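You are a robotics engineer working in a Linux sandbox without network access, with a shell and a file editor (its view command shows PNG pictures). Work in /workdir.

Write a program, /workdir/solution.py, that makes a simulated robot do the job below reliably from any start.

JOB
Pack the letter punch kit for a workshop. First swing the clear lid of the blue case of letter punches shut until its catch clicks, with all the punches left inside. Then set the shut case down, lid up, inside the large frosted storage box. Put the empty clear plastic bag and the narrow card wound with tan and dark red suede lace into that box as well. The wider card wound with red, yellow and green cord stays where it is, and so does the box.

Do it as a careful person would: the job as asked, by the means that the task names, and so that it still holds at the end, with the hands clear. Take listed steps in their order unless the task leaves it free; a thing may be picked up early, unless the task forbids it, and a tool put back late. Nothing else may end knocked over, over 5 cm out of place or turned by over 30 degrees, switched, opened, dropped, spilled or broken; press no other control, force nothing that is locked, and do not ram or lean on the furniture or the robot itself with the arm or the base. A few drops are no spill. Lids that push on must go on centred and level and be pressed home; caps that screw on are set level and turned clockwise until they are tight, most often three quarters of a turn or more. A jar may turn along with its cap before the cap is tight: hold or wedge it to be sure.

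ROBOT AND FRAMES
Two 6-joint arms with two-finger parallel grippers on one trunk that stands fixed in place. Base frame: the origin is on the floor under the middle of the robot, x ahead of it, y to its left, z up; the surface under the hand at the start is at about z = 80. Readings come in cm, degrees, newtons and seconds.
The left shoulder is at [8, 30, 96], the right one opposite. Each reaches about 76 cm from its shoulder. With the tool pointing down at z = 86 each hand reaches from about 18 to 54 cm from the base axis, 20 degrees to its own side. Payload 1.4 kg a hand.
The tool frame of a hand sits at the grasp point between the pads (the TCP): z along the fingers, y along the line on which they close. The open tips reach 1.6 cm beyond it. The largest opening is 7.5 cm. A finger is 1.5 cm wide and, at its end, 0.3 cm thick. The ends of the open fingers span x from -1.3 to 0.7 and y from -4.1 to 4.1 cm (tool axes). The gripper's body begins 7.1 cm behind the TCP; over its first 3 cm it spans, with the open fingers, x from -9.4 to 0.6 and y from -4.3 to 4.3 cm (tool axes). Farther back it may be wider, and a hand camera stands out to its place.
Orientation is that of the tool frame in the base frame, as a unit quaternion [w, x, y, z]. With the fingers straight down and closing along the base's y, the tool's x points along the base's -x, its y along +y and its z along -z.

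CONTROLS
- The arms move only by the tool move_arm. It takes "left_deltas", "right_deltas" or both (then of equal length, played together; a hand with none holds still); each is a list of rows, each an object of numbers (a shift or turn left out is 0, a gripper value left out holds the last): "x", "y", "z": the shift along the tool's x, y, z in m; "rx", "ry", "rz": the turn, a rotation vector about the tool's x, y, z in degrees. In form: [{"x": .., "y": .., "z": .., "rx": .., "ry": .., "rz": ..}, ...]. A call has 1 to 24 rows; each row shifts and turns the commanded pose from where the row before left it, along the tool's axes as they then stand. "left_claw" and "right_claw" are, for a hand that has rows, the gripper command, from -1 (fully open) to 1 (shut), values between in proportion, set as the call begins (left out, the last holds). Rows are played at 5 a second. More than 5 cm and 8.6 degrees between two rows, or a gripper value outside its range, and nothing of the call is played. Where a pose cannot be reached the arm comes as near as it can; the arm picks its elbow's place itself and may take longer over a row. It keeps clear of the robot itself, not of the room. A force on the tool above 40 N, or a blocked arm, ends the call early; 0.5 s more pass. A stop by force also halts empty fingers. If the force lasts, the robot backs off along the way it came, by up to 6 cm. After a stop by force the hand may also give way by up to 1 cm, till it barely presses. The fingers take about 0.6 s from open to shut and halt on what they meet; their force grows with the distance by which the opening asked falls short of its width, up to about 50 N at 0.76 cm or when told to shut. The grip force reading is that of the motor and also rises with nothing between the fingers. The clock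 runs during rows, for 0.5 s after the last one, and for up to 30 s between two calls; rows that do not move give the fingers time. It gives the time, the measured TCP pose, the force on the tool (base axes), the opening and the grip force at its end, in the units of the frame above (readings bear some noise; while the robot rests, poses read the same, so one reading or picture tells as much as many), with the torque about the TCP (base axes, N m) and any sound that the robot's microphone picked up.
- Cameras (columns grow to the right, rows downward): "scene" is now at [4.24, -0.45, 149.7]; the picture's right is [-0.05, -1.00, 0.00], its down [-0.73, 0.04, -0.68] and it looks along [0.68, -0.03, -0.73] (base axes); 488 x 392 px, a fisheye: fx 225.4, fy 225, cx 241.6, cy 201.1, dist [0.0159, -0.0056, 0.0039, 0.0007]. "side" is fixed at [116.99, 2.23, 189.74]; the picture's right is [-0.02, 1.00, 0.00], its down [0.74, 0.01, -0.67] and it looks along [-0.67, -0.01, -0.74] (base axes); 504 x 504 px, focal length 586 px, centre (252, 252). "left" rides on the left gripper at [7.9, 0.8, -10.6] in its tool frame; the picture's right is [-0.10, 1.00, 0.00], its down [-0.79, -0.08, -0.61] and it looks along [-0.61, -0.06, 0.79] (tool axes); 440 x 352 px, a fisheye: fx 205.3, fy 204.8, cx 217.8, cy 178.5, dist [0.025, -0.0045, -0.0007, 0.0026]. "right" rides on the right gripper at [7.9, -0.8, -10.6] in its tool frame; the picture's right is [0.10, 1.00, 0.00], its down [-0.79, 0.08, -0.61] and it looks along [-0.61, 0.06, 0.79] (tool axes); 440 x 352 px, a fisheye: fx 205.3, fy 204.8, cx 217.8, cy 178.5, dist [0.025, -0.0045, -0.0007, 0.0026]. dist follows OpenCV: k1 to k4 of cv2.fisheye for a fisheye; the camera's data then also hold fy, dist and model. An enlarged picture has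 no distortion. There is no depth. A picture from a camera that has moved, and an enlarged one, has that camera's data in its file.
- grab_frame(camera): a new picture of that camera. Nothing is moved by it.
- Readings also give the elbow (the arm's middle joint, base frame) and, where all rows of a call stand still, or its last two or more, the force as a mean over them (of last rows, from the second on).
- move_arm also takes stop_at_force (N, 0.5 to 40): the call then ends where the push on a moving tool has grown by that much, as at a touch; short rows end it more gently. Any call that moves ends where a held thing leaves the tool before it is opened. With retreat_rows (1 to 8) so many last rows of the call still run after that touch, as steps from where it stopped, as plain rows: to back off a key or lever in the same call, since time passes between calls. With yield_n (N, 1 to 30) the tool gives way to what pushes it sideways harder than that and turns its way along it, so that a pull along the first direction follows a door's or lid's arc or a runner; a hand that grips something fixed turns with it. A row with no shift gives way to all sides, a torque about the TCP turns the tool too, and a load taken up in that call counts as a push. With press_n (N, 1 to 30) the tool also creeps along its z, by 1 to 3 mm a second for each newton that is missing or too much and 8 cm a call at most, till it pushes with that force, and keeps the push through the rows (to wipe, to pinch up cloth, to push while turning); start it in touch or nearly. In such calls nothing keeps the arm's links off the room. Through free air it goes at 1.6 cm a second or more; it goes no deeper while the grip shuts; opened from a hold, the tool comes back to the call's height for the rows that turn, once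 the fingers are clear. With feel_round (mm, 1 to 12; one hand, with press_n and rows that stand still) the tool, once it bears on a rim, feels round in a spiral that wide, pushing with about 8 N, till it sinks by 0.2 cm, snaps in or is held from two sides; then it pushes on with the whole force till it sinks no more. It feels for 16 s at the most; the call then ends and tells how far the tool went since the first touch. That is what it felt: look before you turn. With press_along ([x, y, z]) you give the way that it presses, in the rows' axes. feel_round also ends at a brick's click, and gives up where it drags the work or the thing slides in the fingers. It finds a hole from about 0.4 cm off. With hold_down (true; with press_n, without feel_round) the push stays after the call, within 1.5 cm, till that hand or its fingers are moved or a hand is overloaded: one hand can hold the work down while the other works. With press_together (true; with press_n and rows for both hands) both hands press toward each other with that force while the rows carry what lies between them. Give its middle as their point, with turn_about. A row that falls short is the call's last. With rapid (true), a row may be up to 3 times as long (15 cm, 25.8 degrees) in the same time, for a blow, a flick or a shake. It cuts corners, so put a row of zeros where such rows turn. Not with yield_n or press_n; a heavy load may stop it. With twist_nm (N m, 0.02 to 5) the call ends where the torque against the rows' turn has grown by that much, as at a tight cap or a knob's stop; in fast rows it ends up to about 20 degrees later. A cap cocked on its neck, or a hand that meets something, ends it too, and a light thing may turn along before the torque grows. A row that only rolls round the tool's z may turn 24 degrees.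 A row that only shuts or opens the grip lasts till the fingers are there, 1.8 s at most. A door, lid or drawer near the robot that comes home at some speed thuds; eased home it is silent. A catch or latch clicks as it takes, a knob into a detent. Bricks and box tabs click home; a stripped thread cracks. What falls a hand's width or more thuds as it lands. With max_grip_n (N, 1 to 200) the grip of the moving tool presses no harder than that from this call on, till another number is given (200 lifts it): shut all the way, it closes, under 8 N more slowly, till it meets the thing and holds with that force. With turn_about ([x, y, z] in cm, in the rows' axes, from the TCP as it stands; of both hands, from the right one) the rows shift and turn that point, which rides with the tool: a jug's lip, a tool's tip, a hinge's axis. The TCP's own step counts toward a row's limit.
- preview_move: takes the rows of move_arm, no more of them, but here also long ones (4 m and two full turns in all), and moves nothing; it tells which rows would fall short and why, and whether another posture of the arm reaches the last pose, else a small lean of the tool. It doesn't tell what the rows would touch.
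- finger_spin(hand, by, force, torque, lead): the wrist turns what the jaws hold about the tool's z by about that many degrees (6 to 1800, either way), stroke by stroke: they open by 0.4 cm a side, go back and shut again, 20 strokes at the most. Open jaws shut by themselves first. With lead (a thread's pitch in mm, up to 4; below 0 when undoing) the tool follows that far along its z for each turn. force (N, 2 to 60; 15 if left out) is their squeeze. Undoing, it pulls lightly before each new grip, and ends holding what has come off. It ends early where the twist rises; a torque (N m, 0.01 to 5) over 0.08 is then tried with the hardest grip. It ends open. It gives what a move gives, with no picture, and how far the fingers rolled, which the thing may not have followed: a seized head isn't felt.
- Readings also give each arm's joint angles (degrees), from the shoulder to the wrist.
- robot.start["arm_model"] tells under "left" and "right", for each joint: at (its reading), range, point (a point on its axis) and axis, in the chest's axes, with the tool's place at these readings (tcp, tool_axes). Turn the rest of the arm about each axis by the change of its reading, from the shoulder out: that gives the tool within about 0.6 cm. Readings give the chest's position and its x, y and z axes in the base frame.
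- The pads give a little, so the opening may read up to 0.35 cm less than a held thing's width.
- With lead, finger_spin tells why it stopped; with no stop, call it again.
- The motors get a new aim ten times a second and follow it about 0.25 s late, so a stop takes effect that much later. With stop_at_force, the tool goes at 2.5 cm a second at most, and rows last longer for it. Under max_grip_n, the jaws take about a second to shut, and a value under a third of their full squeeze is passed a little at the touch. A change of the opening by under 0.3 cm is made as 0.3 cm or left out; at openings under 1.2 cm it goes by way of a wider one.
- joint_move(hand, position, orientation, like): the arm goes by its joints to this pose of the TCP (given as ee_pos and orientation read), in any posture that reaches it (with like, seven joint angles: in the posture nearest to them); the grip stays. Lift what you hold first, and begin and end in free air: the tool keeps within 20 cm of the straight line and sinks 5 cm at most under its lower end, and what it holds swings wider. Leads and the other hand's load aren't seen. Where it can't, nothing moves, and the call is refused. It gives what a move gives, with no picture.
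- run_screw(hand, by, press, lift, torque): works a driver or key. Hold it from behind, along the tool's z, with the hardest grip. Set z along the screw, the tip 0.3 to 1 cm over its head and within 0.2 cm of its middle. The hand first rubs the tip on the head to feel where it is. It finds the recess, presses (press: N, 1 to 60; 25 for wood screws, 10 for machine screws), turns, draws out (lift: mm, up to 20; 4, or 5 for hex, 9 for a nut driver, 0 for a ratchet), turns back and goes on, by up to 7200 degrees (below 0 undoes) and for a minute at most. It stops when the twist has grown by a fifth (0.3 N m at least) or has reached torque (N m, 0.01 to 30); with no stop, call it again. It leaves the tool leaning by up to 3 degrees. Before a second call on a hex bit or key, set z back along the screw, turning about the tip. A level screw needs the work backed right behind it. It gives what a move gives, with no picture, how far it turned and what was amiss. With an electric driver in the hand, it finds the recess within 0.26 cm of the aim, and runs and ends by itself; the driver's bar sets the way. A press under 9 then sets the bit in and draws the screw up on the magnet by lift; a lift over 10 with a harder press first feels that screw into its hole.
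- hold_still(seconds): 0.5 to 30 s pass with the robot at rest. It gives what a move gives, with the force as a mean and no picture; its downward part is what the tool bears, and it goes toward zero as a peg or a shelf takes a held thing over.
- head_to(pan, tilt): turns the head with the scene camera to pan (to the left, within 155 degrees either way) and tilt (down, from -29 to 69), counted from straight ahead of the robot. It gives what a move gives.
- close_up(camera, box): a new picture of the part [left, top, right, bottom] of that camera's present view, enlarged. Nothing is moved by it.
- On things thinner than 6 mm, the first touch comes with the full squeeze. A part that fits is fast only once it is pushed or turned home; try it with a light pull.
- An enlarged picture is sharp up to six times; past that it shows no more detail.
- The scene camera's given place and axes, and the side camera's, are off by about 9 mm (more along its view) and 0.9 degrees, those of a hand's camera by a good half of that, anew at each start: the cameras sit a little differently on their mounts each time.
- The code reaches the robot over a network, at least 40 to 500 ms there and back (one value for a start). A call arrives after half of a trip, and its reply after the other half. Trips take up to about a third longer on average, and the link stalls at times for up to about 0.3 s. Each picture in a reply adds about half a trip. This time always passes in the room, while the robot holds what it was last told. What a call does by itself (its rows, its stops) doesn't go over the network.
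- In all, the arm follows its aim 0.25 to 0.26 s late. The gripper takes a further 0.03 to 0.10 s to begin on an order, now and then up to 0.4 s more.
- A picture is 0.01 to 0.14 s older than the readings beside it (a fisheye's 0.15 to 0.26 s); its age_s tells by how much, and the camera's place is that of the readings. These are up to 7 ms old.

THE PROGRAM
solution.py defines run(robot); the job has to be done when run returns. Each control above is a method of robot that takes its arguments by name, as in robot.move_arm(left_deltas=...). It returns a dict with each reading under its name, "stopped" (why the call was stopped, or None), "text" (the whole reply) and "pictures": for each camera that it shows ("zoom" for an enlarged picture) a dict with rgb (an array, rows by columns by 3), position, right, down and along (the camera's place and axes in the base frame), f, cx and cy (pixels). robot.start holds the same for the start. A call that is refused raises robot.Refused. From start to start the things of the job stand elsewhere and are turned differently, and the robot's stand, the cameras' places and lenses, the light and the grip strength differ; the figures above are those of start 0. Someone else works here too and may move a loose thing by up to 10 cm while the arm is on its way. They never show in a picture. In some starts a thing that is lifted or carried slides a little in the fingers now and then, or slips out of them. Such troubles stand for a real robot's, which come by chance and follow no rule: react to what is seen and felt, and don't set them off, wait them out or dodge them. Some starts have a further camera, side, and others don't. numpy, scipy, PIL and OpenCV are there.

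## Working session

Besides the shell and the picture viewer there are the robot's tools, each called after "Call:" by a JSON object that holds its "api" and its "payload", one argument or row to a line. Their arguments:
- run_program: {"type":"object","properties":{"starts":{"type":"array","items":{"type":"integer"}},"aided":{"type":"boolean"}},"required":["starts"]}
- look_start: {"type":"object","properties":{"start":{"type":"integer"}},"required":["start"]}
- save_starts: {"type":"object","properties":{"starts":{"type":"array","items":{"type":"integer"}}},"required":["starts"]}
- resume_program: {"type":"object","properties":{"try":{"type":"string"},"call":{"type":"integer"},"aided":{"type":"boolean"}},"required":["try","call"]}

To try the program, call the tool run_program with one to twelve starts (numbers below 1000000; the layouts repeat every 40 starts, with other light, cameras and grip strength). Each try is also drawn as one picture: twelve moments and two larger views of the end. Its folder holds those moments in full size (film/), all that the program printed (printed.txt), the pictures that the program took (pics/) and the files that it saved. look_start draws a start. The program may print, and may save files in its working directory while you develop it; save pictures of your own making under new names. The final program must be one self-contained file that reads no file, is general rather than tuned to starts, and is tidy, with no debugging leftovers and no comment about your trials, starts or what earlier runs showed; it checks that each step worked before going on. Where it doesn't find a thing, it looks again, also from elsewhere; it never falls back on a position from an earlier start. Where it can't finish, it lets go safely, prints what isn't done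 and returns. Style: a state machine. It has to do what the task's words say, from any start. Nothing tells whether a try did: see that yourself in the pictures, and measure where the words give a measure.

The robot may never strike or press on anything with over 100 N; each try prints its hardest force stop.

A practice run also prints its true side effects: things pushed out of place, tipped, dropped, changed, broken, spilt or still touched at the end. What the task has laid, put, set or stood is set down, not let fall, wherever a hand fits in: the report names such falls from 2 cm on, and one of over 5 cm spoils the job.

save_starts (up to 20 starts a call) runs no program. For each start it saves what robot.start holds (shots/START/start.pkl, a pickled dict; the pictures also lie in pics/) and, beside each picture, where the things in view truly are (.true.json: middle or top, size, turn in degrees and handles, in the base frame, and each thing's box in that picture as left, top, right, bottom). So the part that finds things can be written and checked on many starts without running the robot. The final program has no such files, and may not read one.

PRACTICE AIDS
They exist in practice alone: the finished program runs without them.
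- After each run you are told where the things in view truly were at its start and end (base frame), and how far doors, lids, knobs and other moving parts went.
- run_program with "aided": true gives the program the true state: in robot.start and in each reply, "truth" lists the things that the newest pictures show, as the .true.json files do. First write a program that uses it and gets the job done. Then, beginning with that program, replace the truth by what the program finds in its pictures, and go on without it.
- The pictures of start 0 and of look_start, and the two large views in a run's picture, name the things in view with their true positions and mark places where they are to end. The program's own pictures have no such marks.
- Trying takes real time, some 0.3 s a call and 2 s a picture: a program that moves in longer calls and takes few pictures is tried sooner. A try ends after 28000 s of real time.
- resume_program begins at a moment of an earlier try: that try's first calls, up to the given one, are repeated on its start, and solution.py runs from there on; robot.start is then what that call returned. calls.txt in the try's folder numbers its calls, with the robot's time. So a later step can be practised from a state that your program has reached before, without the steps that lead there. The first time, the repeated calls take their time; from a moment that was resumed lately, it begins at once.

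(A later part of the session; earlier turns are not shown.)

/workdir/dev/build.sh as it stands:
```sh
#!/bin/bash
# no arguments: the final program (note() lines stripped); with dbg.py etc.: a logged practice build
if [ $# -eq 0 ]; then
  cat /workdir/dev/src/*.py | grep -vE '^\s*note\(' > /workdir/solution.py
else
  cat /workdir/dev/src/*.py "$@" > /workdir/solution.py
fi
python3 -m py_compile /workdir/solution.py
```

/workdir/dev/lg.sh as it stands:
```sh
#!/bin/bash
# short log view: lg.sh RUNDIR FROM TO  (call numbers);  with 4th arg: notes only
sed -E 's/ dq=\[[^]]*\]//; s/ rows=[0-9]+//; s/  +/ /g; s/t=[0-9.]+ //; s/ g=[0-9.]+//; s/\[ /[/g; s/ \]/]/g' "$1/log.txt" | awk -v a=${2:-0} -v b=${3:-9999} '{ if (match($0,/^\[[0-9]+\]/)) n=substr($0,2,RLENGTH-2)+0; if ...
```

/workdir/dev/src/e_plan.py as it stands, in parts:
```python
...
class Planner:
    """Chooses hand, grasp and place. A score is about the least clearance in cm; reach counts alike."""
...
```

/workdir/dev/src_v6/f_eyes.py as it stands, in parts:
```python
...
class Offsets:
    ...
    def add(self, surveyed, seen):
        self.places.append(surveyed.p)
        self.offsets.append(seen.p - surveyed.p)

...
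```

```bash
cd /workdir; W=170 dev/lg.sh runs/037_start238 1 130
```

```text
[1] left p=[3.63, 53.95, 99.02] lag=[0. 0. 0.] [0. 0. 0.] w=7.5 
[2] left p=[3.98, 53.76, 99.06] lag=[0.09 -0.15 0.06] [0. -0.2 -0.2] w=7.5 
[4] pic left TRUTH LID [[50.0, -8.5, 84.7], -0.0] CASE [[49.8, -8.5, 81.4], -97.0, 0] BAG [[47.5, 19.0, 81.2], 84.6] BOX [[48.4, -33.9, 85.2], -96.0, 0] CARD [[43.7, 38.8
 > calibrated 0.82 <-0.02 0.48 -0.72 y-0.2 t[-0.3 0.3]>
[6] right p=[3.92, -53.8, 98.74] lag=[-0.07 0.14 0.01] [-0.2 0. -0.2] w=7.5 
[7] right p=[4.0, -53.92, 99.11] lag=[0.11 -0.01 0.11] [-0.3 0. 0.1] w=7.5 
 > calibrated 0.83 <0.68 0.12 -0.43 y0.2 t[0.5 0.5]>
== SURVEY
 > box 0.83 <49.10 -32.72 81.91 y-7.7>
 > case 0.34 <49.58 -8.25 80.00 y16.5> 0.84 <52.82 -7.98 80.00 y-8.1> 0.85
 > card 0.72 <46.66 40.74 80.00 y-36.7>
 > bag 0.80 <50.50 19.68 80.00 y0.0>
== DECIDE
== PLAN
 > plan case -0.32 -0.32
== DRAW_CLEAR
[16] right p=[3.98, -53.89, 99.11] lag=[-0.02 0.03 0.] [-0. -0. -0.2] w=7.5 
[17] right p=[29.61, -32.21, 98.9] lag=[-0.19 0.05 -0.13] [0.5 0.2 -0.7] w=7.5 
[18] right p=[48.22, -11.07, 96.4] lag=[0.06 -0.34 0.4] [0.3 -0.4 -0.6] w=7.5 
 > hand wide 0.90 <50.65 -7.89 80.00 y-7.2> 0.90 <50.65 -7.89 80.00 y-7.2>
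 > hand case 0.90 <50.69 -7.83 80.00 y-7.3>
 > hand label 0.89 <50.51 -8.02 80.44 y-6.4 t[0.4 -2.]>
[23] right p=[48.18, -11.07, 96.3] lag=[0.02 -0.34 0.3] [0.2 -0.2 -0.5] w=0.0 
[24] right p=[49.65, -8.59, 93.85] lag=[0.2 -0.27 0.34] [0.2 -0. -0.2] w=0.0 
[25] right p=[49.49, -8.5, 92.38] lag=[0.14 -0.31 -0.03] [-0.1 0.4 -0.1] w=0.0 
[26] right p=[49.51, -8.44, 91.44] lag=[0.17 -0.34 0.13] [0.2 0.5 -0.] w=0.0 
[27] right p=[49.44, -8.38, 90.27] lag=[0.13 -0.34 0.06] [0.1 0.3 -0.2] w=0.0 
[28] right p=[49.49, -8.29, 89.45] lag=[0.18 -0.28 0.34] [0.3 0.1 -0.2] w=0.0 
[29] right p=[49.48, -8.26, 88.6] lag=[0.18 -0.23 0.42] [0.3 -0.1 -0.2] w=0.0 
[30] right p=[49.52, -8.22, 88.14] lag=[0.22 -0.19 0.66] [0.5 -0.3 -0.1] w=0.0 
[31] right p=[49.57, -8.19, 87.68] lag=[0.27 -0.16 0.9] [0.5 -0.5 -0.1] w=0.0 
[32] right p=[49.57, -8.22, 87.56] lag=[0.27 -0.19 1.48] [0.5 -0.5 -0.1] w=0.0 
[33] right p=[46.22, -4.43, 87.59] lag=[3.97 -0.19 3.01] [1.8 -8.5 -1.7] w=0.0 
== SURVEY
[34] right p=[42.42, -4.77, 95.31] lag=[0.17 -0.53 -0.69] [-0.9 0.3 -0.2] w=0.0 
[35] right p=[29.44, -33.8, 98.94] lag=[-0.16 -0.2 -0.06] [-0.3 0. -0.1] w=0.0 
[36] right p=[3.71, -53.96, 99.14] lag=[-0.18 -0.05 0.14] [-0.4 -0.2 -0.2] w=0.0 
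[37] pic scene TRUTH LID [[45.8, -5.1, 84.7], -0.0] CASE [[45.6, -5.1, 81.4], -96.0, 0]
 > box 0.92 <49.15 -32.74 81.87 y-7.7>
 > case 0.38 <45.70 -6.11 80.00 y18.0> 0.90 <48.47 -4.62 80.00 y-7.9> 0.87
 > card 0.72 <46.66 40.74 80.00 y-36.7>
 > bag 0.79 <50.51 19.66 80.00 y0.0>
== DECIDE
== PLAN
 > plan case 0.95 0.95
[41] right p=[3.72, -53.93, 99.12] lag=[0.01 0.03 -0.02] [0.2 0.2 -0.1] w=7.5 
== SIGHT_BOX
[42] right p=[29.82, -37.28, 98.75] lag=[-0.21 -0.03 -0.05] [0.2 0.2 -0.5] w=7.5 
[43] right p=[43.4, -40.84, 97.12] lag=[-0.14 -0.08 0.12] [0.1 -0.1 -0.5] w=7.5 
 > hand box 0.81 <48.32 -34.25 79.90 y-5.7>
== APPROACH case right src [48.5 -4.6 80.] -8 tgt [51.4 -27.3 80.3] -8 box tilt 10
[46] right p=[43.82, -7.72, 96.32] lag=[-0.1 -0.18 0.32] [0.6 0.1 0.3] w=7.5 
 > hand wide 0.91 <46.23 -4.33 80.00 y-6.3> 0.91 <46.23 -4.33 80.00 y-6.3>
 > hand case 0.91 <46.21 -4.09 80.00 y-6.2>
 > hand label 0.84 <46.14 -4.32 80.49 y-5.8 t[1.1 -1.4]>
[51] right p=[46.0, -5.14, 92.67] lag=[0.13 0.1 0.77] [0.7 -0.8 -0.1] w=7.5 
== ALIGN
 > hand label 0.84 <46.15 -4.42 80.31 y-6.0 t[1.6 -0.8]>
 > align 4.20 0.10 [-0.1 -0.25 -2.46] [-0.29 1.29 -0.05]
[54] right p=[45.96, -5.32, 90.08] lag=[0.15 0.17 0.63] [0.5 -0.6 -0.2] w=7.5 
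 > hand label 0.94 <46.07 -4.47 80.25 y-5.9 t[1.9 -0.6]>
 > align 2.70 0.06 [-0.07 -0.14 -1.02] [0.64 0.06 0.11]
[57] right p=[45.74, -5.54, 88.57] lag=[0. 0.09 0.14] [0. 0.1 -0.2] w=7.5 
 > hand label 0.96 <46.00 -4.48 80.24 y-5.9 t[1.9 -0.2]>
 > align 1.60 -0.14 [0.14 0.05 -0.33] [1.19 -0.28 0.13]
[60] right p=[45.82, -5.51, 88.5] lag=[-0.06 0.07 0.4] [0.1 -0.2 -0.4] w=7.5 
 > hand label 0.95 <45.99 -4.50 80.19 y-6.1 t[2. -0.2]>
 > align 0.80 -0.02 [0.02 0. -0.48] [1.07 -0.07 0.14]
== GRASP
[63] right p=[46.02, -5.35, 87.65] lag=[0.13 0.23 0.65] [0.4 -0.5 -0.3] w=7.5 
[64] right p=[46.03, -5.35, 87.26] lag=[0.22 0.31 1.36] [0.6 -0.8 -0.4] w=7.49 
[65] right p=[46.03, -5.39, 87.22] lag=[0.31 0.35 2.42] [1.2 -1.2 -0.5] w=7.49 
[66] right p=[45.64, -5.73, 92.58] lag=[-0.08 0.01 0.5] [0.6 -0.4 -0.3] w=7.5 
== ALIGN
 > hand label 0.84 <46.14 -4.48 80.28 y-5.9 t[1.5 -0.9]>
 > align 4.20 -0.10 [0.17 0.29 -2.4] [0.15 -0.43 0.14]
[69] right p=[45.98, -5.37, 90.59] lag=[0.1 0.08 0.91] [0.7 -0.3 -0.3] w=7.5 
 > hand label 0.91 <46.01 -4.40 80.25 y-5.8 t[1.7 -0.7]>
 > align 2.70 0.29 [-0.27 -0.01 -1.53] [0.05 0.1 0.15]
[72] right p=[45.68, -5.43, 88.27] lag=[0.07 0.03 0.12] [0.4 0.3 -0.3] w=7.5 
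 > hand label 0.95 <45.92 -4.33 80.24 y-5.8 t[2. -0.2]>
 > align 1.60 0.03 [-0.02 0.13 0.01] [0.76 -0.06 0.14]
[75] right p=[45.65, -5.42, 88.23] lag=[0.06 -0.09 0.07] [0.4 0.3 -0.1] w=7.5 
 > hand label 0.95 <45.88 -4.30 80.23 y-5.7 t[2. -0.2]>
 > align 0.80 0.03 [-0.02 0.11 -0.15] [0.76 -0.04 0.12]
== GRASP
[78] right p=[45.67, -5.27, 87.32] lag=[0.09 0.01 0.26] [0.5 0.1 -0.2] w=7.5 
[79] right p=[45.78, -5.23, 86.58] lag=[0.22 0.06 0.62] [0.7 -0.3 -0.2] w=7.5 
[80] right p=[45.68, -5.26, 85.54] lag=[0.19 0.07 0.68] [0.7 -0.3 -0.2] w=7.5 
[81] right p=[45.63, -5.24, 84.59] lag=[0.16 0.12 0.83] [0.9 -0.5 -0.] w=7.5 
[82] right p=[45.71, -5.21, 83.59] lag=[0.24 0.18 0.93] [0.9 -0.5 -0.] w=7.5 
[83] right p=[45.67, -5.3, 82.73] lag=[0.24 0.14 0.86] [0.9 -0.5 -0.2] w=7.5 
[84] right p=[45.67, -5.25, 82.73] lag=[0.24 0.19 0.86] [0.9 -0.5 -0.2] w=7.05 
 > grasped [-0.11 -0.88 2.53]
== LIFT
[85] right p=[45.02, -5.9, 97.44] lag=[-0.41 -0.46 -2.56] [-1.8 3.9 -0.1] w=7.06 
[86] right p=[45.06, -5.9, 97.88] lag=[-0.37 -0.46 -2.68] [-2. 4.2 -0.3] w=7.06 
[88] pic right [112, 95, 343, 269] TRUTH LID [[44.9, -5.7, 99.5], 0.1] CASE [[44.9, -5.3, 96.2], -96.0, 7]
 > held 0.64 <-0.09 0.05 -0.09 y0.1 t[4.5 1.6]> 
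== CARRY
[89] right p=[48.81, -28.27, 98.18] lag=[-0.1 0.23 -2.38] [0.7 3.6 -0.2] w=7.06 
[90] pic scene [256, 120, 409, 231] TRUTH LID [[48.8, -27.4, 99.9], 0.1] CASE [[48.6, -27.4, 96.7], -97.0, 1]
 > box moved 0.57 0.57 <47.80 -32.25 83.68 y-7.6>
[92] pic right [116, 87, 342, 275] TRUTH LID [[48.7, -27.4, 99.9], 0.1]
 > held 0.66 <-0.01 0.02 -0.01 y0.0 t[0.1 0.1]> 
== SET_DOWN
[93] right p=[48.16, -30.28, 87.72] lag=[-0.49 0.22 -1.06] [0.7 1.8 0.1] w=7.06 
[94] right p=[48.37, -30.33, 85.19] lag=[-0.76 0.38 -1.27] [1.3 2.3 0.2] w=7.06 
[96] pic right [116, 87, 342, 275] TRUTH LID [[48.3, -29.5, 87.0], 0.1] CASE [[48.0, -29.5, 83.8], -96.0, 1]
 > held 0.64 <0.00 0.00 0.01 y0.0 t[0. -0.]> 
[97] right p=[48.55, -28.77, 84.28] lag=[-1.02 0.06 -1.41] [1.3 2.6 0.2] w=7.06 
[98] right p=[48.71, -28.65, 83.87] lag=[-1.08 0.03 -1.54] [1.2 2.8 0.4] w=7.06 
[99] right p=[48.98, -28.54, 83.5] lag=[-0.81 0.14 -1.21] [1.2 2.3 0.] w=7.06 
[100] right p=[49.2, -28.51, 83.31] lag=[-0.59 0.17 -0.7] [1.3 1.9 0.1] w=7.06 
[101] right p=[49.27, -28.49, 83.17] lag=[-0.52 0.19 -0.14] [1.3 1.7 0.] w=7.05 
[102] right p=[49.31, -28.49, 83.11] lag=[-0.48 0.19 0.5] [1.2 1.6 0.1] w=7.05 
[103] right p=[49.31, -28.51, 83.09] lag=[-0.48 0.17 1.18] [1.2 1.3 0.] w=7.06 
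 > set down [0.4 0. 0.2]
== RELEASE
[104] right p=[49.3, -28.5, 83.15] lag=[-0.49 0.18 0.36] [1.2 1.3 0.] w=7.06 
[105] right p=[49.5, -28.53, 83.17] lag=[-0.29 0.15 0.38] [0.8 0.7 0.1] w=7.5 
[106] right p=[49.51, -28.55, 88.37] lag=[-0.28 0.13 -0.87] [0.7 1.4 0.2] w=7.5 
== SURVEY
[107] right p=[49.67, -28.61, 95.73] lag=[-0.12 0.07 -0.27] [0.7 0.6 0.] w=7.5 
[108] right p=[30.05, -32.17, 98.92] lag=[0.22 0.02 -0.08] [0.5 0.2 0.4] w=7.5 
[109] right p=[3.93, -54.08, 99.08] lag=[0.04 -0.17 0.08] [0.3 0.2 0.5] w=7.5 
[110] pic scene TRUTH LID [[49.2, -27.8, 85.1], -0.0] CASE [[49.1, -27.9, 81.8], -97.0, 0]
 > box 0.79 <49.23 -32.80 81.73 y-7.7>
 > case 0.33 <46.86 -27.79 80.30 y1.3> 0.82 <51.70 -27.94 80.30 y-8.1> 0.83
 > card 0.72 <46.66 40.74 80.00 y-36.7>
 > bag 0.80 <50.50 19.65 80.00 y0.0>
== DECIDE
== PLAN
 > plan bag -0.33 0.91
[115] left p=[3.87, 53.94, 99.1] lag=[-0.11 0.18 0.04] [0.1 0.1 0.3] w=7.5 
== APPROACH bag left src [50.5 19.6 80.] 0 tgt [49. 0. 80.] 75 table tilt 20
[116] left p=[29.96, 31.3, 98.85] lag=[0.1 0.31 -0.16] [-0.2 0.1 0.3] w=7.5 
[117] left p=[46.89, 22.19, 96.1] lag=[-0.21 0.46 0.1] [-0.3 0.1 0.5] w=7.5 
 > hand bag 0.78 <46.80 19.43 80.00 y0.0>
[120] left p=[46.77, 19.72, 90.64] lag=[-0.03 0.29 0.14] [0.1 -0.2 -0.1] w=7.5 
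== ALIGN
 > align 5.00 0.02 [0.02 -0.29 -0.14] [-0.13 0.17 0.05]
== GRASP
[121] left p=[46.91, 19.64, 89.98] lag=[0.1 0.35 0.58] [-0.1 -0.8 -0.1] w=7.5 
[122] left p=[46.95, 19.58, 88.78] lag=[0.2 0.4 0.48] [-0.1 -0.8 -0.1] w=7.5 
[123] left p=[46.84, 19.52, 87.72] lag=[0.17 0.42 0.52] [-0. -0.8 -0.1] w=7.5 
[124] left p=[46.84, 19.52, 86.59] lag=[0.19 0.46 0.49] [-0.1 -0.8 -0.1] w=7.5 
[125] left p=[46.76, 19.53, 85.53] lag=[0.13 0.52 0.53] [-0. -0.7 -0.] w=7.5 
[126] left p=[46.88, 19.48, 84.4] lag=[0.24 0.52 0.5] [-0.1 -0.8 -0.1] w=7.5 
[127] left p=[46.9, 19.46, 83.34] lag=[0.3 0.53 0.54] [-0.1 -0.8 -0.1] w=7.5 
[128] left p=[46.8, 19.36, 82.23] lag=[0.25 0.44 0.53] [-0.1 -0.8 -0.1] w=7.5 
[129] left p=[46.7, 19.29, 82.05] lag=[0.15 0.37 0.35] [-0.1 -0.5 0.3] w=0.15 
 > grasped [-0.1 -0.14 2.05]
== LIFT
[130] left p=[46.54, 19.36, 99.29] lag=[-0.01 0.44 -0.71] [0.3 1.3 0.3] w=0.15 
```

View /workdir/runs/037_start238/film.png

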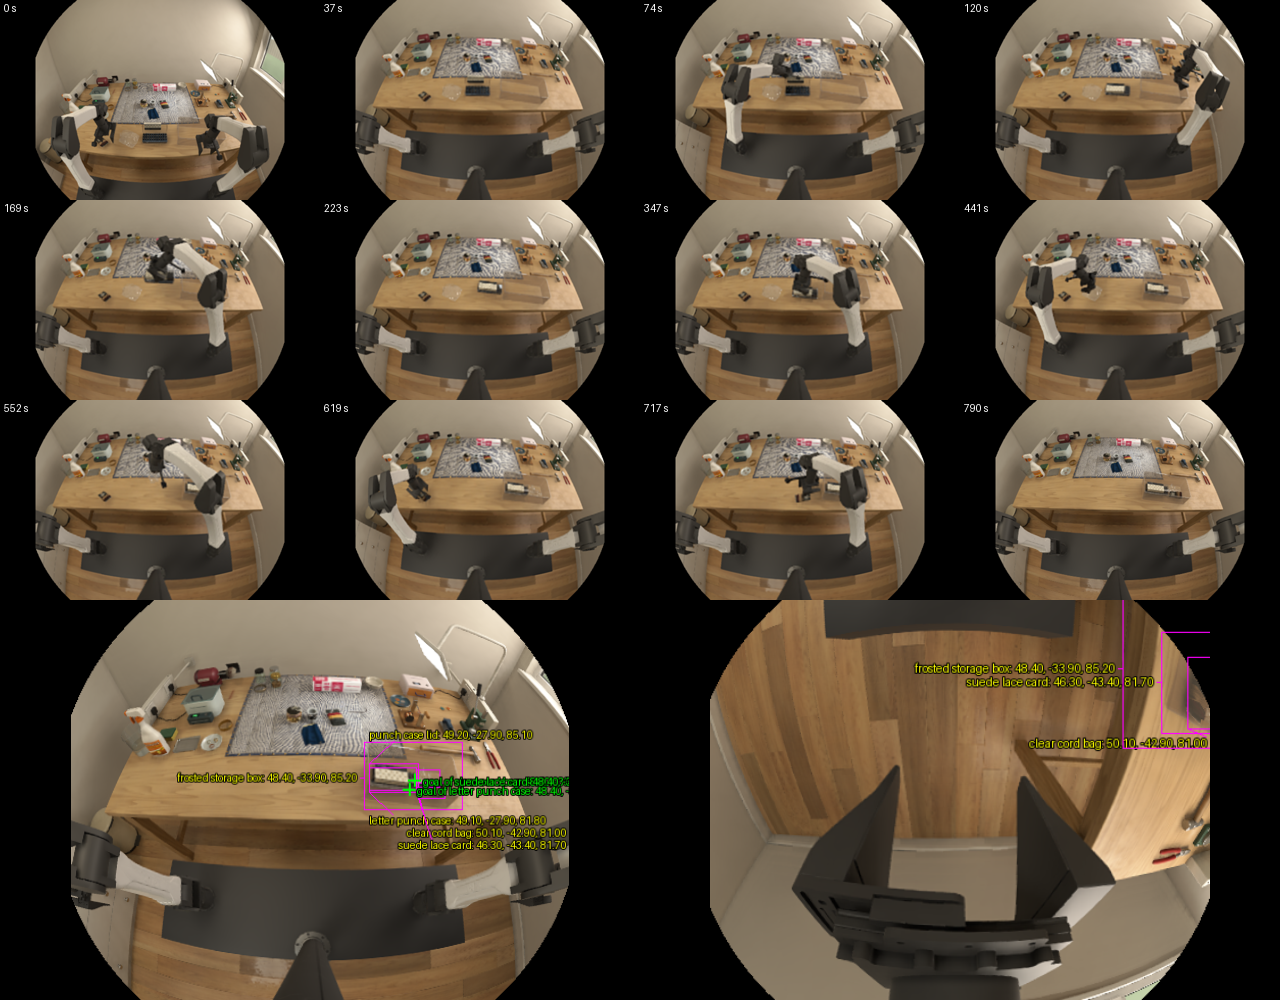

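```bash
cd /workdir/dev; cat > injD.py <<'EOF'


_plan0=Planner.plan
_once=set()
def _plan1(self,bench,kind):
    if kind not in _once:
        _once.add(kind); return None
    return _plan0(self,bench,kind)
Planner.plan=_plan1
EOF
./build.sh dbg.py injD.py
```

```text
(no output)
```

Call:
{"api": "run_program", "payload": {
  "starts": [238,223,221,217],
  "aided": true
}}

```text
start 238: the program ran to its end; ended at 832 s after 374 calls; force stops 0; side effects: none; picture: runs/038_start238/film.png
truly, at the start (base frame, cm): punch case lid middle [54.1, 0.0, 85.7], turned to 105.0 degrees (shut 0.0, open 105.0); letter punch case middle [47.3, 0.0, 81.4], turned -90.0 degrees; frosted storage box top [48.7, -32.0, 80.3], turned -97.0 degrees; clear cord bag middle [47.5, 19.0, 81.2]; frosted storage box middle [48.7, -32.0, 85.2], turned -97.0 degrees; suede lace card middle [43.7, 38.8, 81.2], turned -39.0 degrees; letter punch middle [45.5, 7.5, 82.6], turned -90.0 degrees; letter punch middle [47.5, 7.5, 82.6], turned -90.0 degrees; letter punch middle [49.5, 7.5, 82.6], turned -90.0 degrees; letter punch middle [45.5, 6.0, 82.6], turned -90.0 degrees; letter punch middle [47.5, 6.0, 82.6], turned -90.0 degrees; letter punch middle [49.5, 6.0, 82.6], turned -90.0 degrees; letter punch middle [45.5, 4.5, 82.6], turned -90.0 degrees; letter punch middle [47.5, 4.5, 82.6], turned -90.0 degrees; letter punch middle [45.5, -7.5, 82.6], turned -90.0 degrees; letter punch middle [49.5, 4.5, 82.6], turned -90.0 degrees
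truly, at the end (base frame, cm): punch case lid middle [49.6, -25.8, 85.1], turned to -0.0 degrees (shut 0.0, open 105.0); letter punch case middle [49.4, -25.8, 81.8], turned -97.0 degrees; frosted storage box top [48.7, -32.0, 80.3], turned -97.0 degrees; clear cord bag middle [52.4, -41.9, 81.6]; frosted storage box middle [48.7, -32.0, 85.2], turned -97.0 degrees; suede lace card middle [47.3, -40.4, 81.7], turned 169.0 degrees
truly, parts that move: punch case lid turns from 0 (shut) to 105 (open) degrees: 105 at the start, -0 to 105 on the way, -0 at the end; coil winder crank turns from 0 (shut) to 360 (open) degrees: 0 at the start, 0 to 0 on the way, 0 at the end; copper wire reel turns from 0 (shut) to 360 (open) degrees: 0 at the start, 0 to 0 on the way, 0 at the end; spray bottle trigger turns from 0 (shut) to 20 (open) degrees: -0 at the start, -0 to -0 on the way, -0 at the end
The kit is packed.

start 223: the program ran to its end; ended at 85 s after 44 calls; force stops 0; side effects: none; picture: runs/038_start223/film.png
truly, at the start (base frame, cm): punch case lid middle [49.1, 10.0, 85.7], turned to 105.0 degrees (shut 0.0, open 105.0); letter punch case middle [42.3, 10.0, 81.4], turned -90.0 degrees; frosted storage box top [37.2, -17.5, 80.3], turned 94.0 degrees; clear cord bag middle [42.5, 29.0, 81.2]; frosted storage box middle [37.2, -17.5, 85.2], turned 94.0 degrees; suede lace card middle [46.8, 52.7, 81.2], turned 156.0 degrees; letter punch middle [40.5, 17.5, 82.6], turned -90.0 degrees; letter punch middle [42.5, 17.5, 82.6], turned -90.0 degrees; letter punch middle [44.5, 17.5, 82.6], turned -90.0 degrees; letter punch middle [40.5, 16.0, 82.6], turned -90.0 degrees; letter punch middle [42.5, 16.0, 82.6], turned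 -90.0 degrees; letter punch middle [44.5, 16.0, 82.6], turned -90.0 degrees; letter punch middle [40.5, 14.5, 82.6], turned -90.0 degrees; letter punch middle [42.5, 14.5, 82.6], turned -90.0 degrees; letter punch middle [44.5, 14.5, 82.6], turned -90.0 degrees; letter punch middle [40.5, 13.0, 82.6], turned -90.0 degrees
truly, at the end (base frame, cm): punch case lid middle [42.5, 10.0, 84.7], turned to -0.0 degrees (shut 0.0, open 105.0); letter punch case middle [42.3, 10.0, 81.4], turned -90.0 degrees; frosted storage box top [37.2, -17.5, 80.3], turned 94.0 degrees; clear cord bag middle [42.5, 29.0, 81.2]; frosted storage box middle [37.2, -17.5, 85.2], turned 94.0 degrees; suede lace card middle [46.8, 52.7, 81.2], turned 156.0 degrees
truly, parts that move: punch case lid turns from 0 (shut) to 105 (open) degrees: 105 at the start, -0 to 105 on the way, -0 at the end; coil winder crank turns from 0 (shut) to 360 (open) degrees: 0 at the start, 0 to 0 on the way, 0 at the end; copper wire reel turns from 0 (shut) to 360 (open) degrees: 0 at the start, 0 to 0 on the way, 0 at the end
The case could not be moved.
Not done: the case was not seen in the box; the bag was not seen in the box; the card was not seen in the box

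start 221: the program ran to its end; ended at 610 s after 332 calls; force stops 0; side effects: none; picture: runs/038_start221/film.png
truly, at the start (base frame, cm): punch case lid middle [54.1, 5.0, 85.7], turned to 105.0 degrees (shut 0.0, open 105.0); letter punch case middle [47.3, 5.0, 81.4], turned -90.0 degrees; frosted storage box top [49.3, -28.9, 80.3], turned -101.0 degrees; clear cord bag middle [47.5, 24.0, 81.2]; frosted storage box middle [49.3, -28.9, 85.2], turned -101.0 degrees; suede lace card middle [42.5, 35.2, 81.2], turned -88.0 degrees; letter punch middle [45.5, 12.5, 82.6], turned -90.0 degrees; letter punch middle [47.5, 12.5, 82.6], turned -90.0 degrees; letter punch middle [45.5, 11.0, 82.6], turned -90.0 degrees; letter punch middle [49.5, 12.5, 82.6], turned -90.0 degrees; letter punch middle [47.5, 11.0, 82.6], turned -90.0 degrees; letter punch middle [45.5, 9.5, 82.6], turned -90.0 degrees; letter punch middle [49.5, 11.0, 82.6], turned -90.0 degrees; letter punch middle [47.5, 9.5, 82.6], turned -90.0 degrees; letter punch middle [49.5, 9.5, 82.6], turned -90.0 degrees; letter punch middle [45.5, 8.0, 82.6], turned -90.0 degrees
truly, at the end (base frame, cm): punch case lid middle [51.6, -23.1, 85.1], turned to -0.0 degrees (shut 0.0, open 105.0); letter punch case middle [51.4, -23.1, 81.8], turned -103.0 degrees; frosted storage box top [49.3, -28.9, 80.3], turned -101.0 degrees; clear cord bag middle [48.7, -38.0, 80.8]; frosted storage box middle [49.3, -28.9, 85.2], turned -101.0 degrees; suede lace card middle [46.7, -37.9, 81.7], turned 166.0 degrees
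truly, parts that move: punch case lid turns from 0 (shut) to 105 (open) degrees: 105 at the start, -0 to 105 on the way, -0 at the end; coil winder crank turns from 0 (shut) to 360 (open) degrees: 0 at the start, 0 to 0 on the way, 0 at the end; copper wire reel turns from 0 (shut) to 360 (open) degrees: 0 at the start, 0 to 0 on the way, 0 at the end
The kit is packed.

start 217: the program ran to its end; ended at 716 s after 334 calls; force stops 0; side effects: none; picture: runs/038_start217/film.png
truly, at the start (base frame, cm): punch case lid middle [54.1, 0.0, 85.7], turned to 105.0 degrees (shut 0.0, open 105.0); letter punch case middle [47.3, 0.0, 81.4], turned -90.0 degrees; frosted storage box top [44.9, -30.1, 80.3], turned -90.0 degrees; clear cord bag middle [47.5, 19.0, 81.2]; frosted storage box middle [44.9, -30.1, 85.2], turned -90.0 degrees; suede lace card middle [39.2, 44.2, 81.2], turned 96.0 degrees; letter punch middle [45.5, 7.5, 82.6], turned -90.0 degrees; letter punch middle [45.5, -7.5, 82.6], turned -90.0 degrees; letter punch middle [47.5, 7.5, 82.6], turned -90.0 degrees; letter punch middle [47.5, -7.5, 82.6], turned -90.0 degrees; letter punch middle [49.5, 7.5, 82.6], turned -90.0 degrees; letter punch middle [49.5, -7.5, 82.6], turned -90.0 degrees; letter punch middle [45.5, 6.0, 82.6], turned -90.0 degrees; letter punch middle [45.5, -6.0, 82.6], turned -90.0 degrees; letter punch middle [47.5, 6.0, 82.6], turned -90.0 degrees; letter punch middle [47.5, -6.0, 82.6], turned -90.0 degrees
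truly, at the end (base frame, cm): punch case lid middle [44.6, -23.8, 85.1], turned to -0.0 degrees (shut 0.0, open 105.0); letter punch case middle [44.4, -23.9, 81.8], turned -91.0 degrees; clear cord bag middle [43.5, -38.9, 80.9]; frosted storage box middle [44.9, -30.1, 85.2], turned -90.0 degrees; suede lace card middle [44.8, -39.0, 81.9], turned 177.0 degrees
truly, parts that move: punch case lid turns from 0 (shut) to 105 (open) degrees: 105 at the start, -0 to 105 on the way, -0 at the end; coil winder crank turns from 0 (shut) to 360 (open) degrees: 0 at the start, 0 to 0 on the way, 0 at the end; copper wire reel turns from 0 (shut) to 360 (open) degrees: 0 at the start, 0 to 0 on the way, 0 at the end; spray bottle trigger turns from 0 (shut) to 20 (open) degrees: -0 at the start, -0 to -0 on the way, -0 at the end
The kit is packed.
```

```bash
cd /workdir; tail -22 runs/038_start223/log.txt | cut -c1-170; ls runs/038_start223/*.pkl | tail; for s in 238 221 217; do echo "--- $s"; awk '/== DRAW_CLEAR/{f=1} f{print} /pic scene/{if(f){f=0; print ""}}' runs/038_start$s/log.txt | grep -E "TRUTH|rows=" | awk '/TRUTH/{print prev2; print prev; print; next} {prev2=prev; prev=$0}' | cut -c1-200; done; cat dev/t_238b.py
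```

```text
[32] t=58.4 left rows=4 p=[54.31, 13.68, 86.6] lag=[0.44 0.54 1.1 ] [-0.4 -1.   0.4] F=[-4.6, 0.9, 2.8] w=0.0 g=36.2  
[33] t=59.8 left rows=4 p=[54.23, 13.65, 86.09] lag=[0.45 0.53 1.08] [-0.4 -1.   0.3] F=[0.4, 0.3, 1.7] w=0.0 g=36.5  
[34] t=63.5 left rows=16 p=[48.08, 14.32, 89.86] lag=[ 0.36  0.42 -0.2 ] [-0.4  0.2  0.2] F=[6.1, -0.6, 0.1] w=0.0 g=36.1  
[35] t=67.3 left rows=16 p=[41.11, 14.48, 88.8] lag=[ 0.16  0.31 -0.  ] [-0.3  0.5  0.2] F=[3.9, -0.7, 0.0] w=0.0 g=36.5  
[36] t=69.5 left rows=8 p=[41.18, 14.47, 87.2] lag=[0.23 0.3  0.8 ] [-0.7 -0.3  0.2] F=[-0.3, 0.0, 2.7] w=0.0 g=36.3  ['heard: click']
== SURVEY
[37] t=71.5 left rows=7 p=[40.91, 14.66, 95.47] lag=[-0.04  0.49 -0.53] [-0.2  0.8  0.3] F=[0.6, 0.9, -2.9] w=0.0 g=36.2  
[38] t=74.7 left rows=13 p=[28.18, 38.93, 99.02] lag=[-0.06  0.16  0.02] [-0.1  0.1  0.2] F=[-2.6, -2.7, -2.2] w=0.0 g=36.3  
[39] t=77.9 left rows=13 p=[3.85, 53.72, 98.83] lag=[-0.05 -0.17 -0.17] [-0.5 -0.   0.1] F=[1.3, -4.6, -3.2] w=0.0 g=36.4  
[40] pic scene  TRUTH LID [[42.5, 10.0, 84.7], -0.0]
[41] pic scene [233, 170, 365, 253]
   > box 0.93 <35.54 -17.36 80.19 y2.7>
[42] pic scene [169, 161, 245, 232]
   > case 0.37 <38.76 8.64 80.00 y24.0> 0.88 <41.35 9.93 80.00 y-1.5> 0.96
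[43] pic scene [82, 166, 137, 217]
   > card 0.65 <46.13 52.62 80.00 y159.0>
   > bag 0.77 <41.68 28.23 80.00 y0.0>
== DECIDE
== PLAN
== DRAW_CLEAR
== PLAN
== GIVE_UP
runs/038_start223/p015_scene.pkl
runs/038_start223/p016_scene.pkl
runs/038_start223/p017_scene.pkl
runs/038_start223/p018_scene.pkl
runs/038_start223/p023_left.pkl
runs/038_start223/p024_left.pkl
runs/038_start223/p040_scene.pkl
runs/038_start223/p041_scene.pkl
runs/038_start223/p042_scene.pkl
runs/038_start223/p043_scene.pkl
--- 238
[64] t=149.4 left rows=15 p=[29.92, 32.15, 98.88] lag=[ 0.16  0.07 -0.12] [0.2 0.1 0.4] F=[-1.0, -0.3, -1.2] w=0.0 g=40.6  
[65] t=153.4 left rows=15 p=[4.0, 53.83, 98.97] lag=[ 0.11 -0.08 -0.03] [-0.1 -0.1  0.2] F=[1.2, -0.4, -1.4] w=0.0 g=40.5  
[66] pic scene  TRUTH LID [[46.0, 1.1, 84.7], -0.0] CASE [[45.8, 1.1, 81.4], -90.0, 0]
[153] t=329.1 left rows=13 p=[28.26, 38.26, 98.8] lag=[-0.25  0.03 -0.2 ] [ 0.4 -0.1 -0. ] F=[-1.3, -2.0, -1.6] w=0.0 g=40.5  
[154] t=332.7 left rows=13 p=[3.85, 53.83, 99.05] lag=[-0.04 -0.08  0.05] [ 0.1  0.1 -0.2] F=[0.5, -3.3, -3.3] w=0.0 g=40.3  
[155] pic scene  TRUTH BAG [[49.8, 22.7, 80.8], 83.4]
[251] t=554.0 left rows=10 p=[47.14, 38.17, 95.11] lag=[-0.    0.51 -0.89] [-0.1  1.2  0.3] F=[-0.7, -0.4, -2.4] w=0.0 g=45.9  
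[252] t=559.0 left rows=20 p=[4.02, 53.94, 98.83] lag=[ 0.13  0.03 -0.17] [-0.3 -0.  -0.1] F=[1.3, -4.2, -2.4] w=0.0 g=46.7  
[253] pic scene  TRUTH CARD [[46.6, 39.0, 81.2], -39.0, 0]
--- 221
[64] t=123.2 left rows=15 p=[29.67, 32.05, 98.88] lag=[-0.12  0.01 -0.12] [0.2 0.2 0.2] F=[0.2, 0.3, 0.0] w=0.0 g=33.9  
[65] t=126.8 left rows=15 p=[3.62, 53.88, 99.03] lag=[-0.28 -0.02  0.03] [-0.1  0.1 -0.1] F=[0.1, -0.4, -0.9] w=0.0 g=34.1  
[66] pic scene  TRUTH LID [[46.4, 5.1, 84.7], -0.0] CASE [[46.2, 5.1, 81.4], -90.0, 0]
[150] t=263.8 left rows=12 p=[27.58, 40.12, 98.85] lag=[-0.15  0.02 -0.15] [0.2 0.3 0.2] F=[-0.4, -1.3, -0.3] w=0.0 g=25.8  
[151] t=266.8 left rows=12 p=[3.83, 53.72, 98.86] lag=[-0.07 -0.18 -0.14] [-0.1 -0.2  0.3] F=[1.6, -3.0, -2.0] w=0.0 g=26.5  
[152] pic scene  TRUTH BAG [[45.5, 20.0, 80.8], 83.5]
[245] t=448.0 left rows=10 p=[46.09, 35.18, 95.49] lag=[-0.04  0.23 -0.51] [-0.4  1.   0.2] F=[-1.4, 0.6, -3.5] w=0.0 g=38.3  
[246] t=452.4 left rows=19 p=[3.94, 53.78, 99.33] lag=[ 0.04 -0.12  0.33] [-0.2  0.1 -0.1] F=[0.5, -2.1, -2.0] w=0.0 g=38.3  
[247] pic scene  TRUTH CARD [[43.2, 35.3, 81.2], -88.0, 0]
--- 217
[63] t=142.6 right rows=17 p=[29.49, -26.5, 99.04] lag=[-0.05 -0.38  0.04] [ 0.1  0.4 -0.2] F=[-1.0, -0.9, -1.6] w=0.0 g=35.0  
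[64] t=146.9 right rows=17 p=[3.84, -53.94, 99.11] lag=[-0.06 -0.02  0.11] [ 0.1  0.2 -0.1] F=[1.7, 3.7, -1.9] w=0.0 g=34.4  
[65] pic scene  TRUTH LID [[45.8, 1.8, 84.7], -0.0] CASE [[45.6, 1.8, 81.4], -90.0, 0]
[149] t=311.3 left rows=13 p=[28.57, 37.76, 99.05] lag=[-0.21  0.31  0.05] [-0.1 -0.2  0.2] F=[-2.0, -1.9, -1.5] w=0.0 g=37.5  
[150] t=314.8 left rows=13 p=[3.79, 54.08, 98.85] lag=[-0.11  0.18 -0.15] [-0.3 -0.  -0.4] F=[0.2, 0.6, -0.4] w=0.0 g=38.0  
[151] pic scene  TRUTH BAG [[49.7, 22.8, 80.8], 83.5]
[246] t=523.6 left rows=10 p=[43.0, 43.19, 95.44] lag=[-0.27  0.52 -0.56] [-0.2  1.   0.3] F=[-4.6, -2.5, -3.7] w=0.0 g=37.7  
[247] t=527.9 left rows=17 p=[3.8, 53.92, 98.89] lag=[-0.1   0.02 -0.11] [-0.4 -0.1 -0.1] F=[0.9, -3.0, -1.0] w=0.0 g=38.3  
[248] pic scene  TRUTH CARD [[42.3, 44.3, 81.2], 98.0, 0]
from load import *
from PIL import Image
def pic(n):
    f=f'../runs/036_start238/pics/{n}';d=json.load(open(f+'.json'));d['rgb']=np.array(Image.open(f+'.png').convert('RGB'));return Picture.read(d)
k=Link(FakeRobot(38));Hs=[Hand(k,'left'),Hand(k,'right')]
Q=[pic(n) for n in ('114_scene','115_zoom','116_zoom','117_zoom')]
k.picture=lambda cam,box=None:Q.pop(0)
E=Eyes(k,Hs);B=Bench();E.survey(E.scene,B,Pose.flat(48.7,-32,80,-7),{})
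print('box',B.box.p.round(2),round(B.box.yaw,1),{a.name:(b.p.round(2),round(b.yaw,1)) for a,b in B.things.items()})
print('case in box frame',(B.box.inverse()@B.things[CASE]).p.round(2))
pl=Planner(Hs,Offsets());pl.plan(B,CASE);print(NOTES[-1])
for h in Hs:
    print(h.side,'pick',pl.scores(B,CASE,h,[B.things[CASE]],True,False).max().round(2),'put',pl.box_scores(B,CASE,h)[1].max().round(2))
pickle.dump((B.box.p,B.box.yaw,B.things[CASE].p,B.things[CASE].yaw),open('b238.pkl','wb'))
t=time.time();d=pl.drag(B,CASE);print(time.time()-t,d and (d[0].side,[p.p.round(1) for p in d[1]],d[1][0].R[:,2].round(2)))
pl.offsets.add(Pose.flat(50,0,80,0),Pose.flat(47.5,-0.4,80,0));pl.plan(B,CASE);print(NOTES[-1])
```

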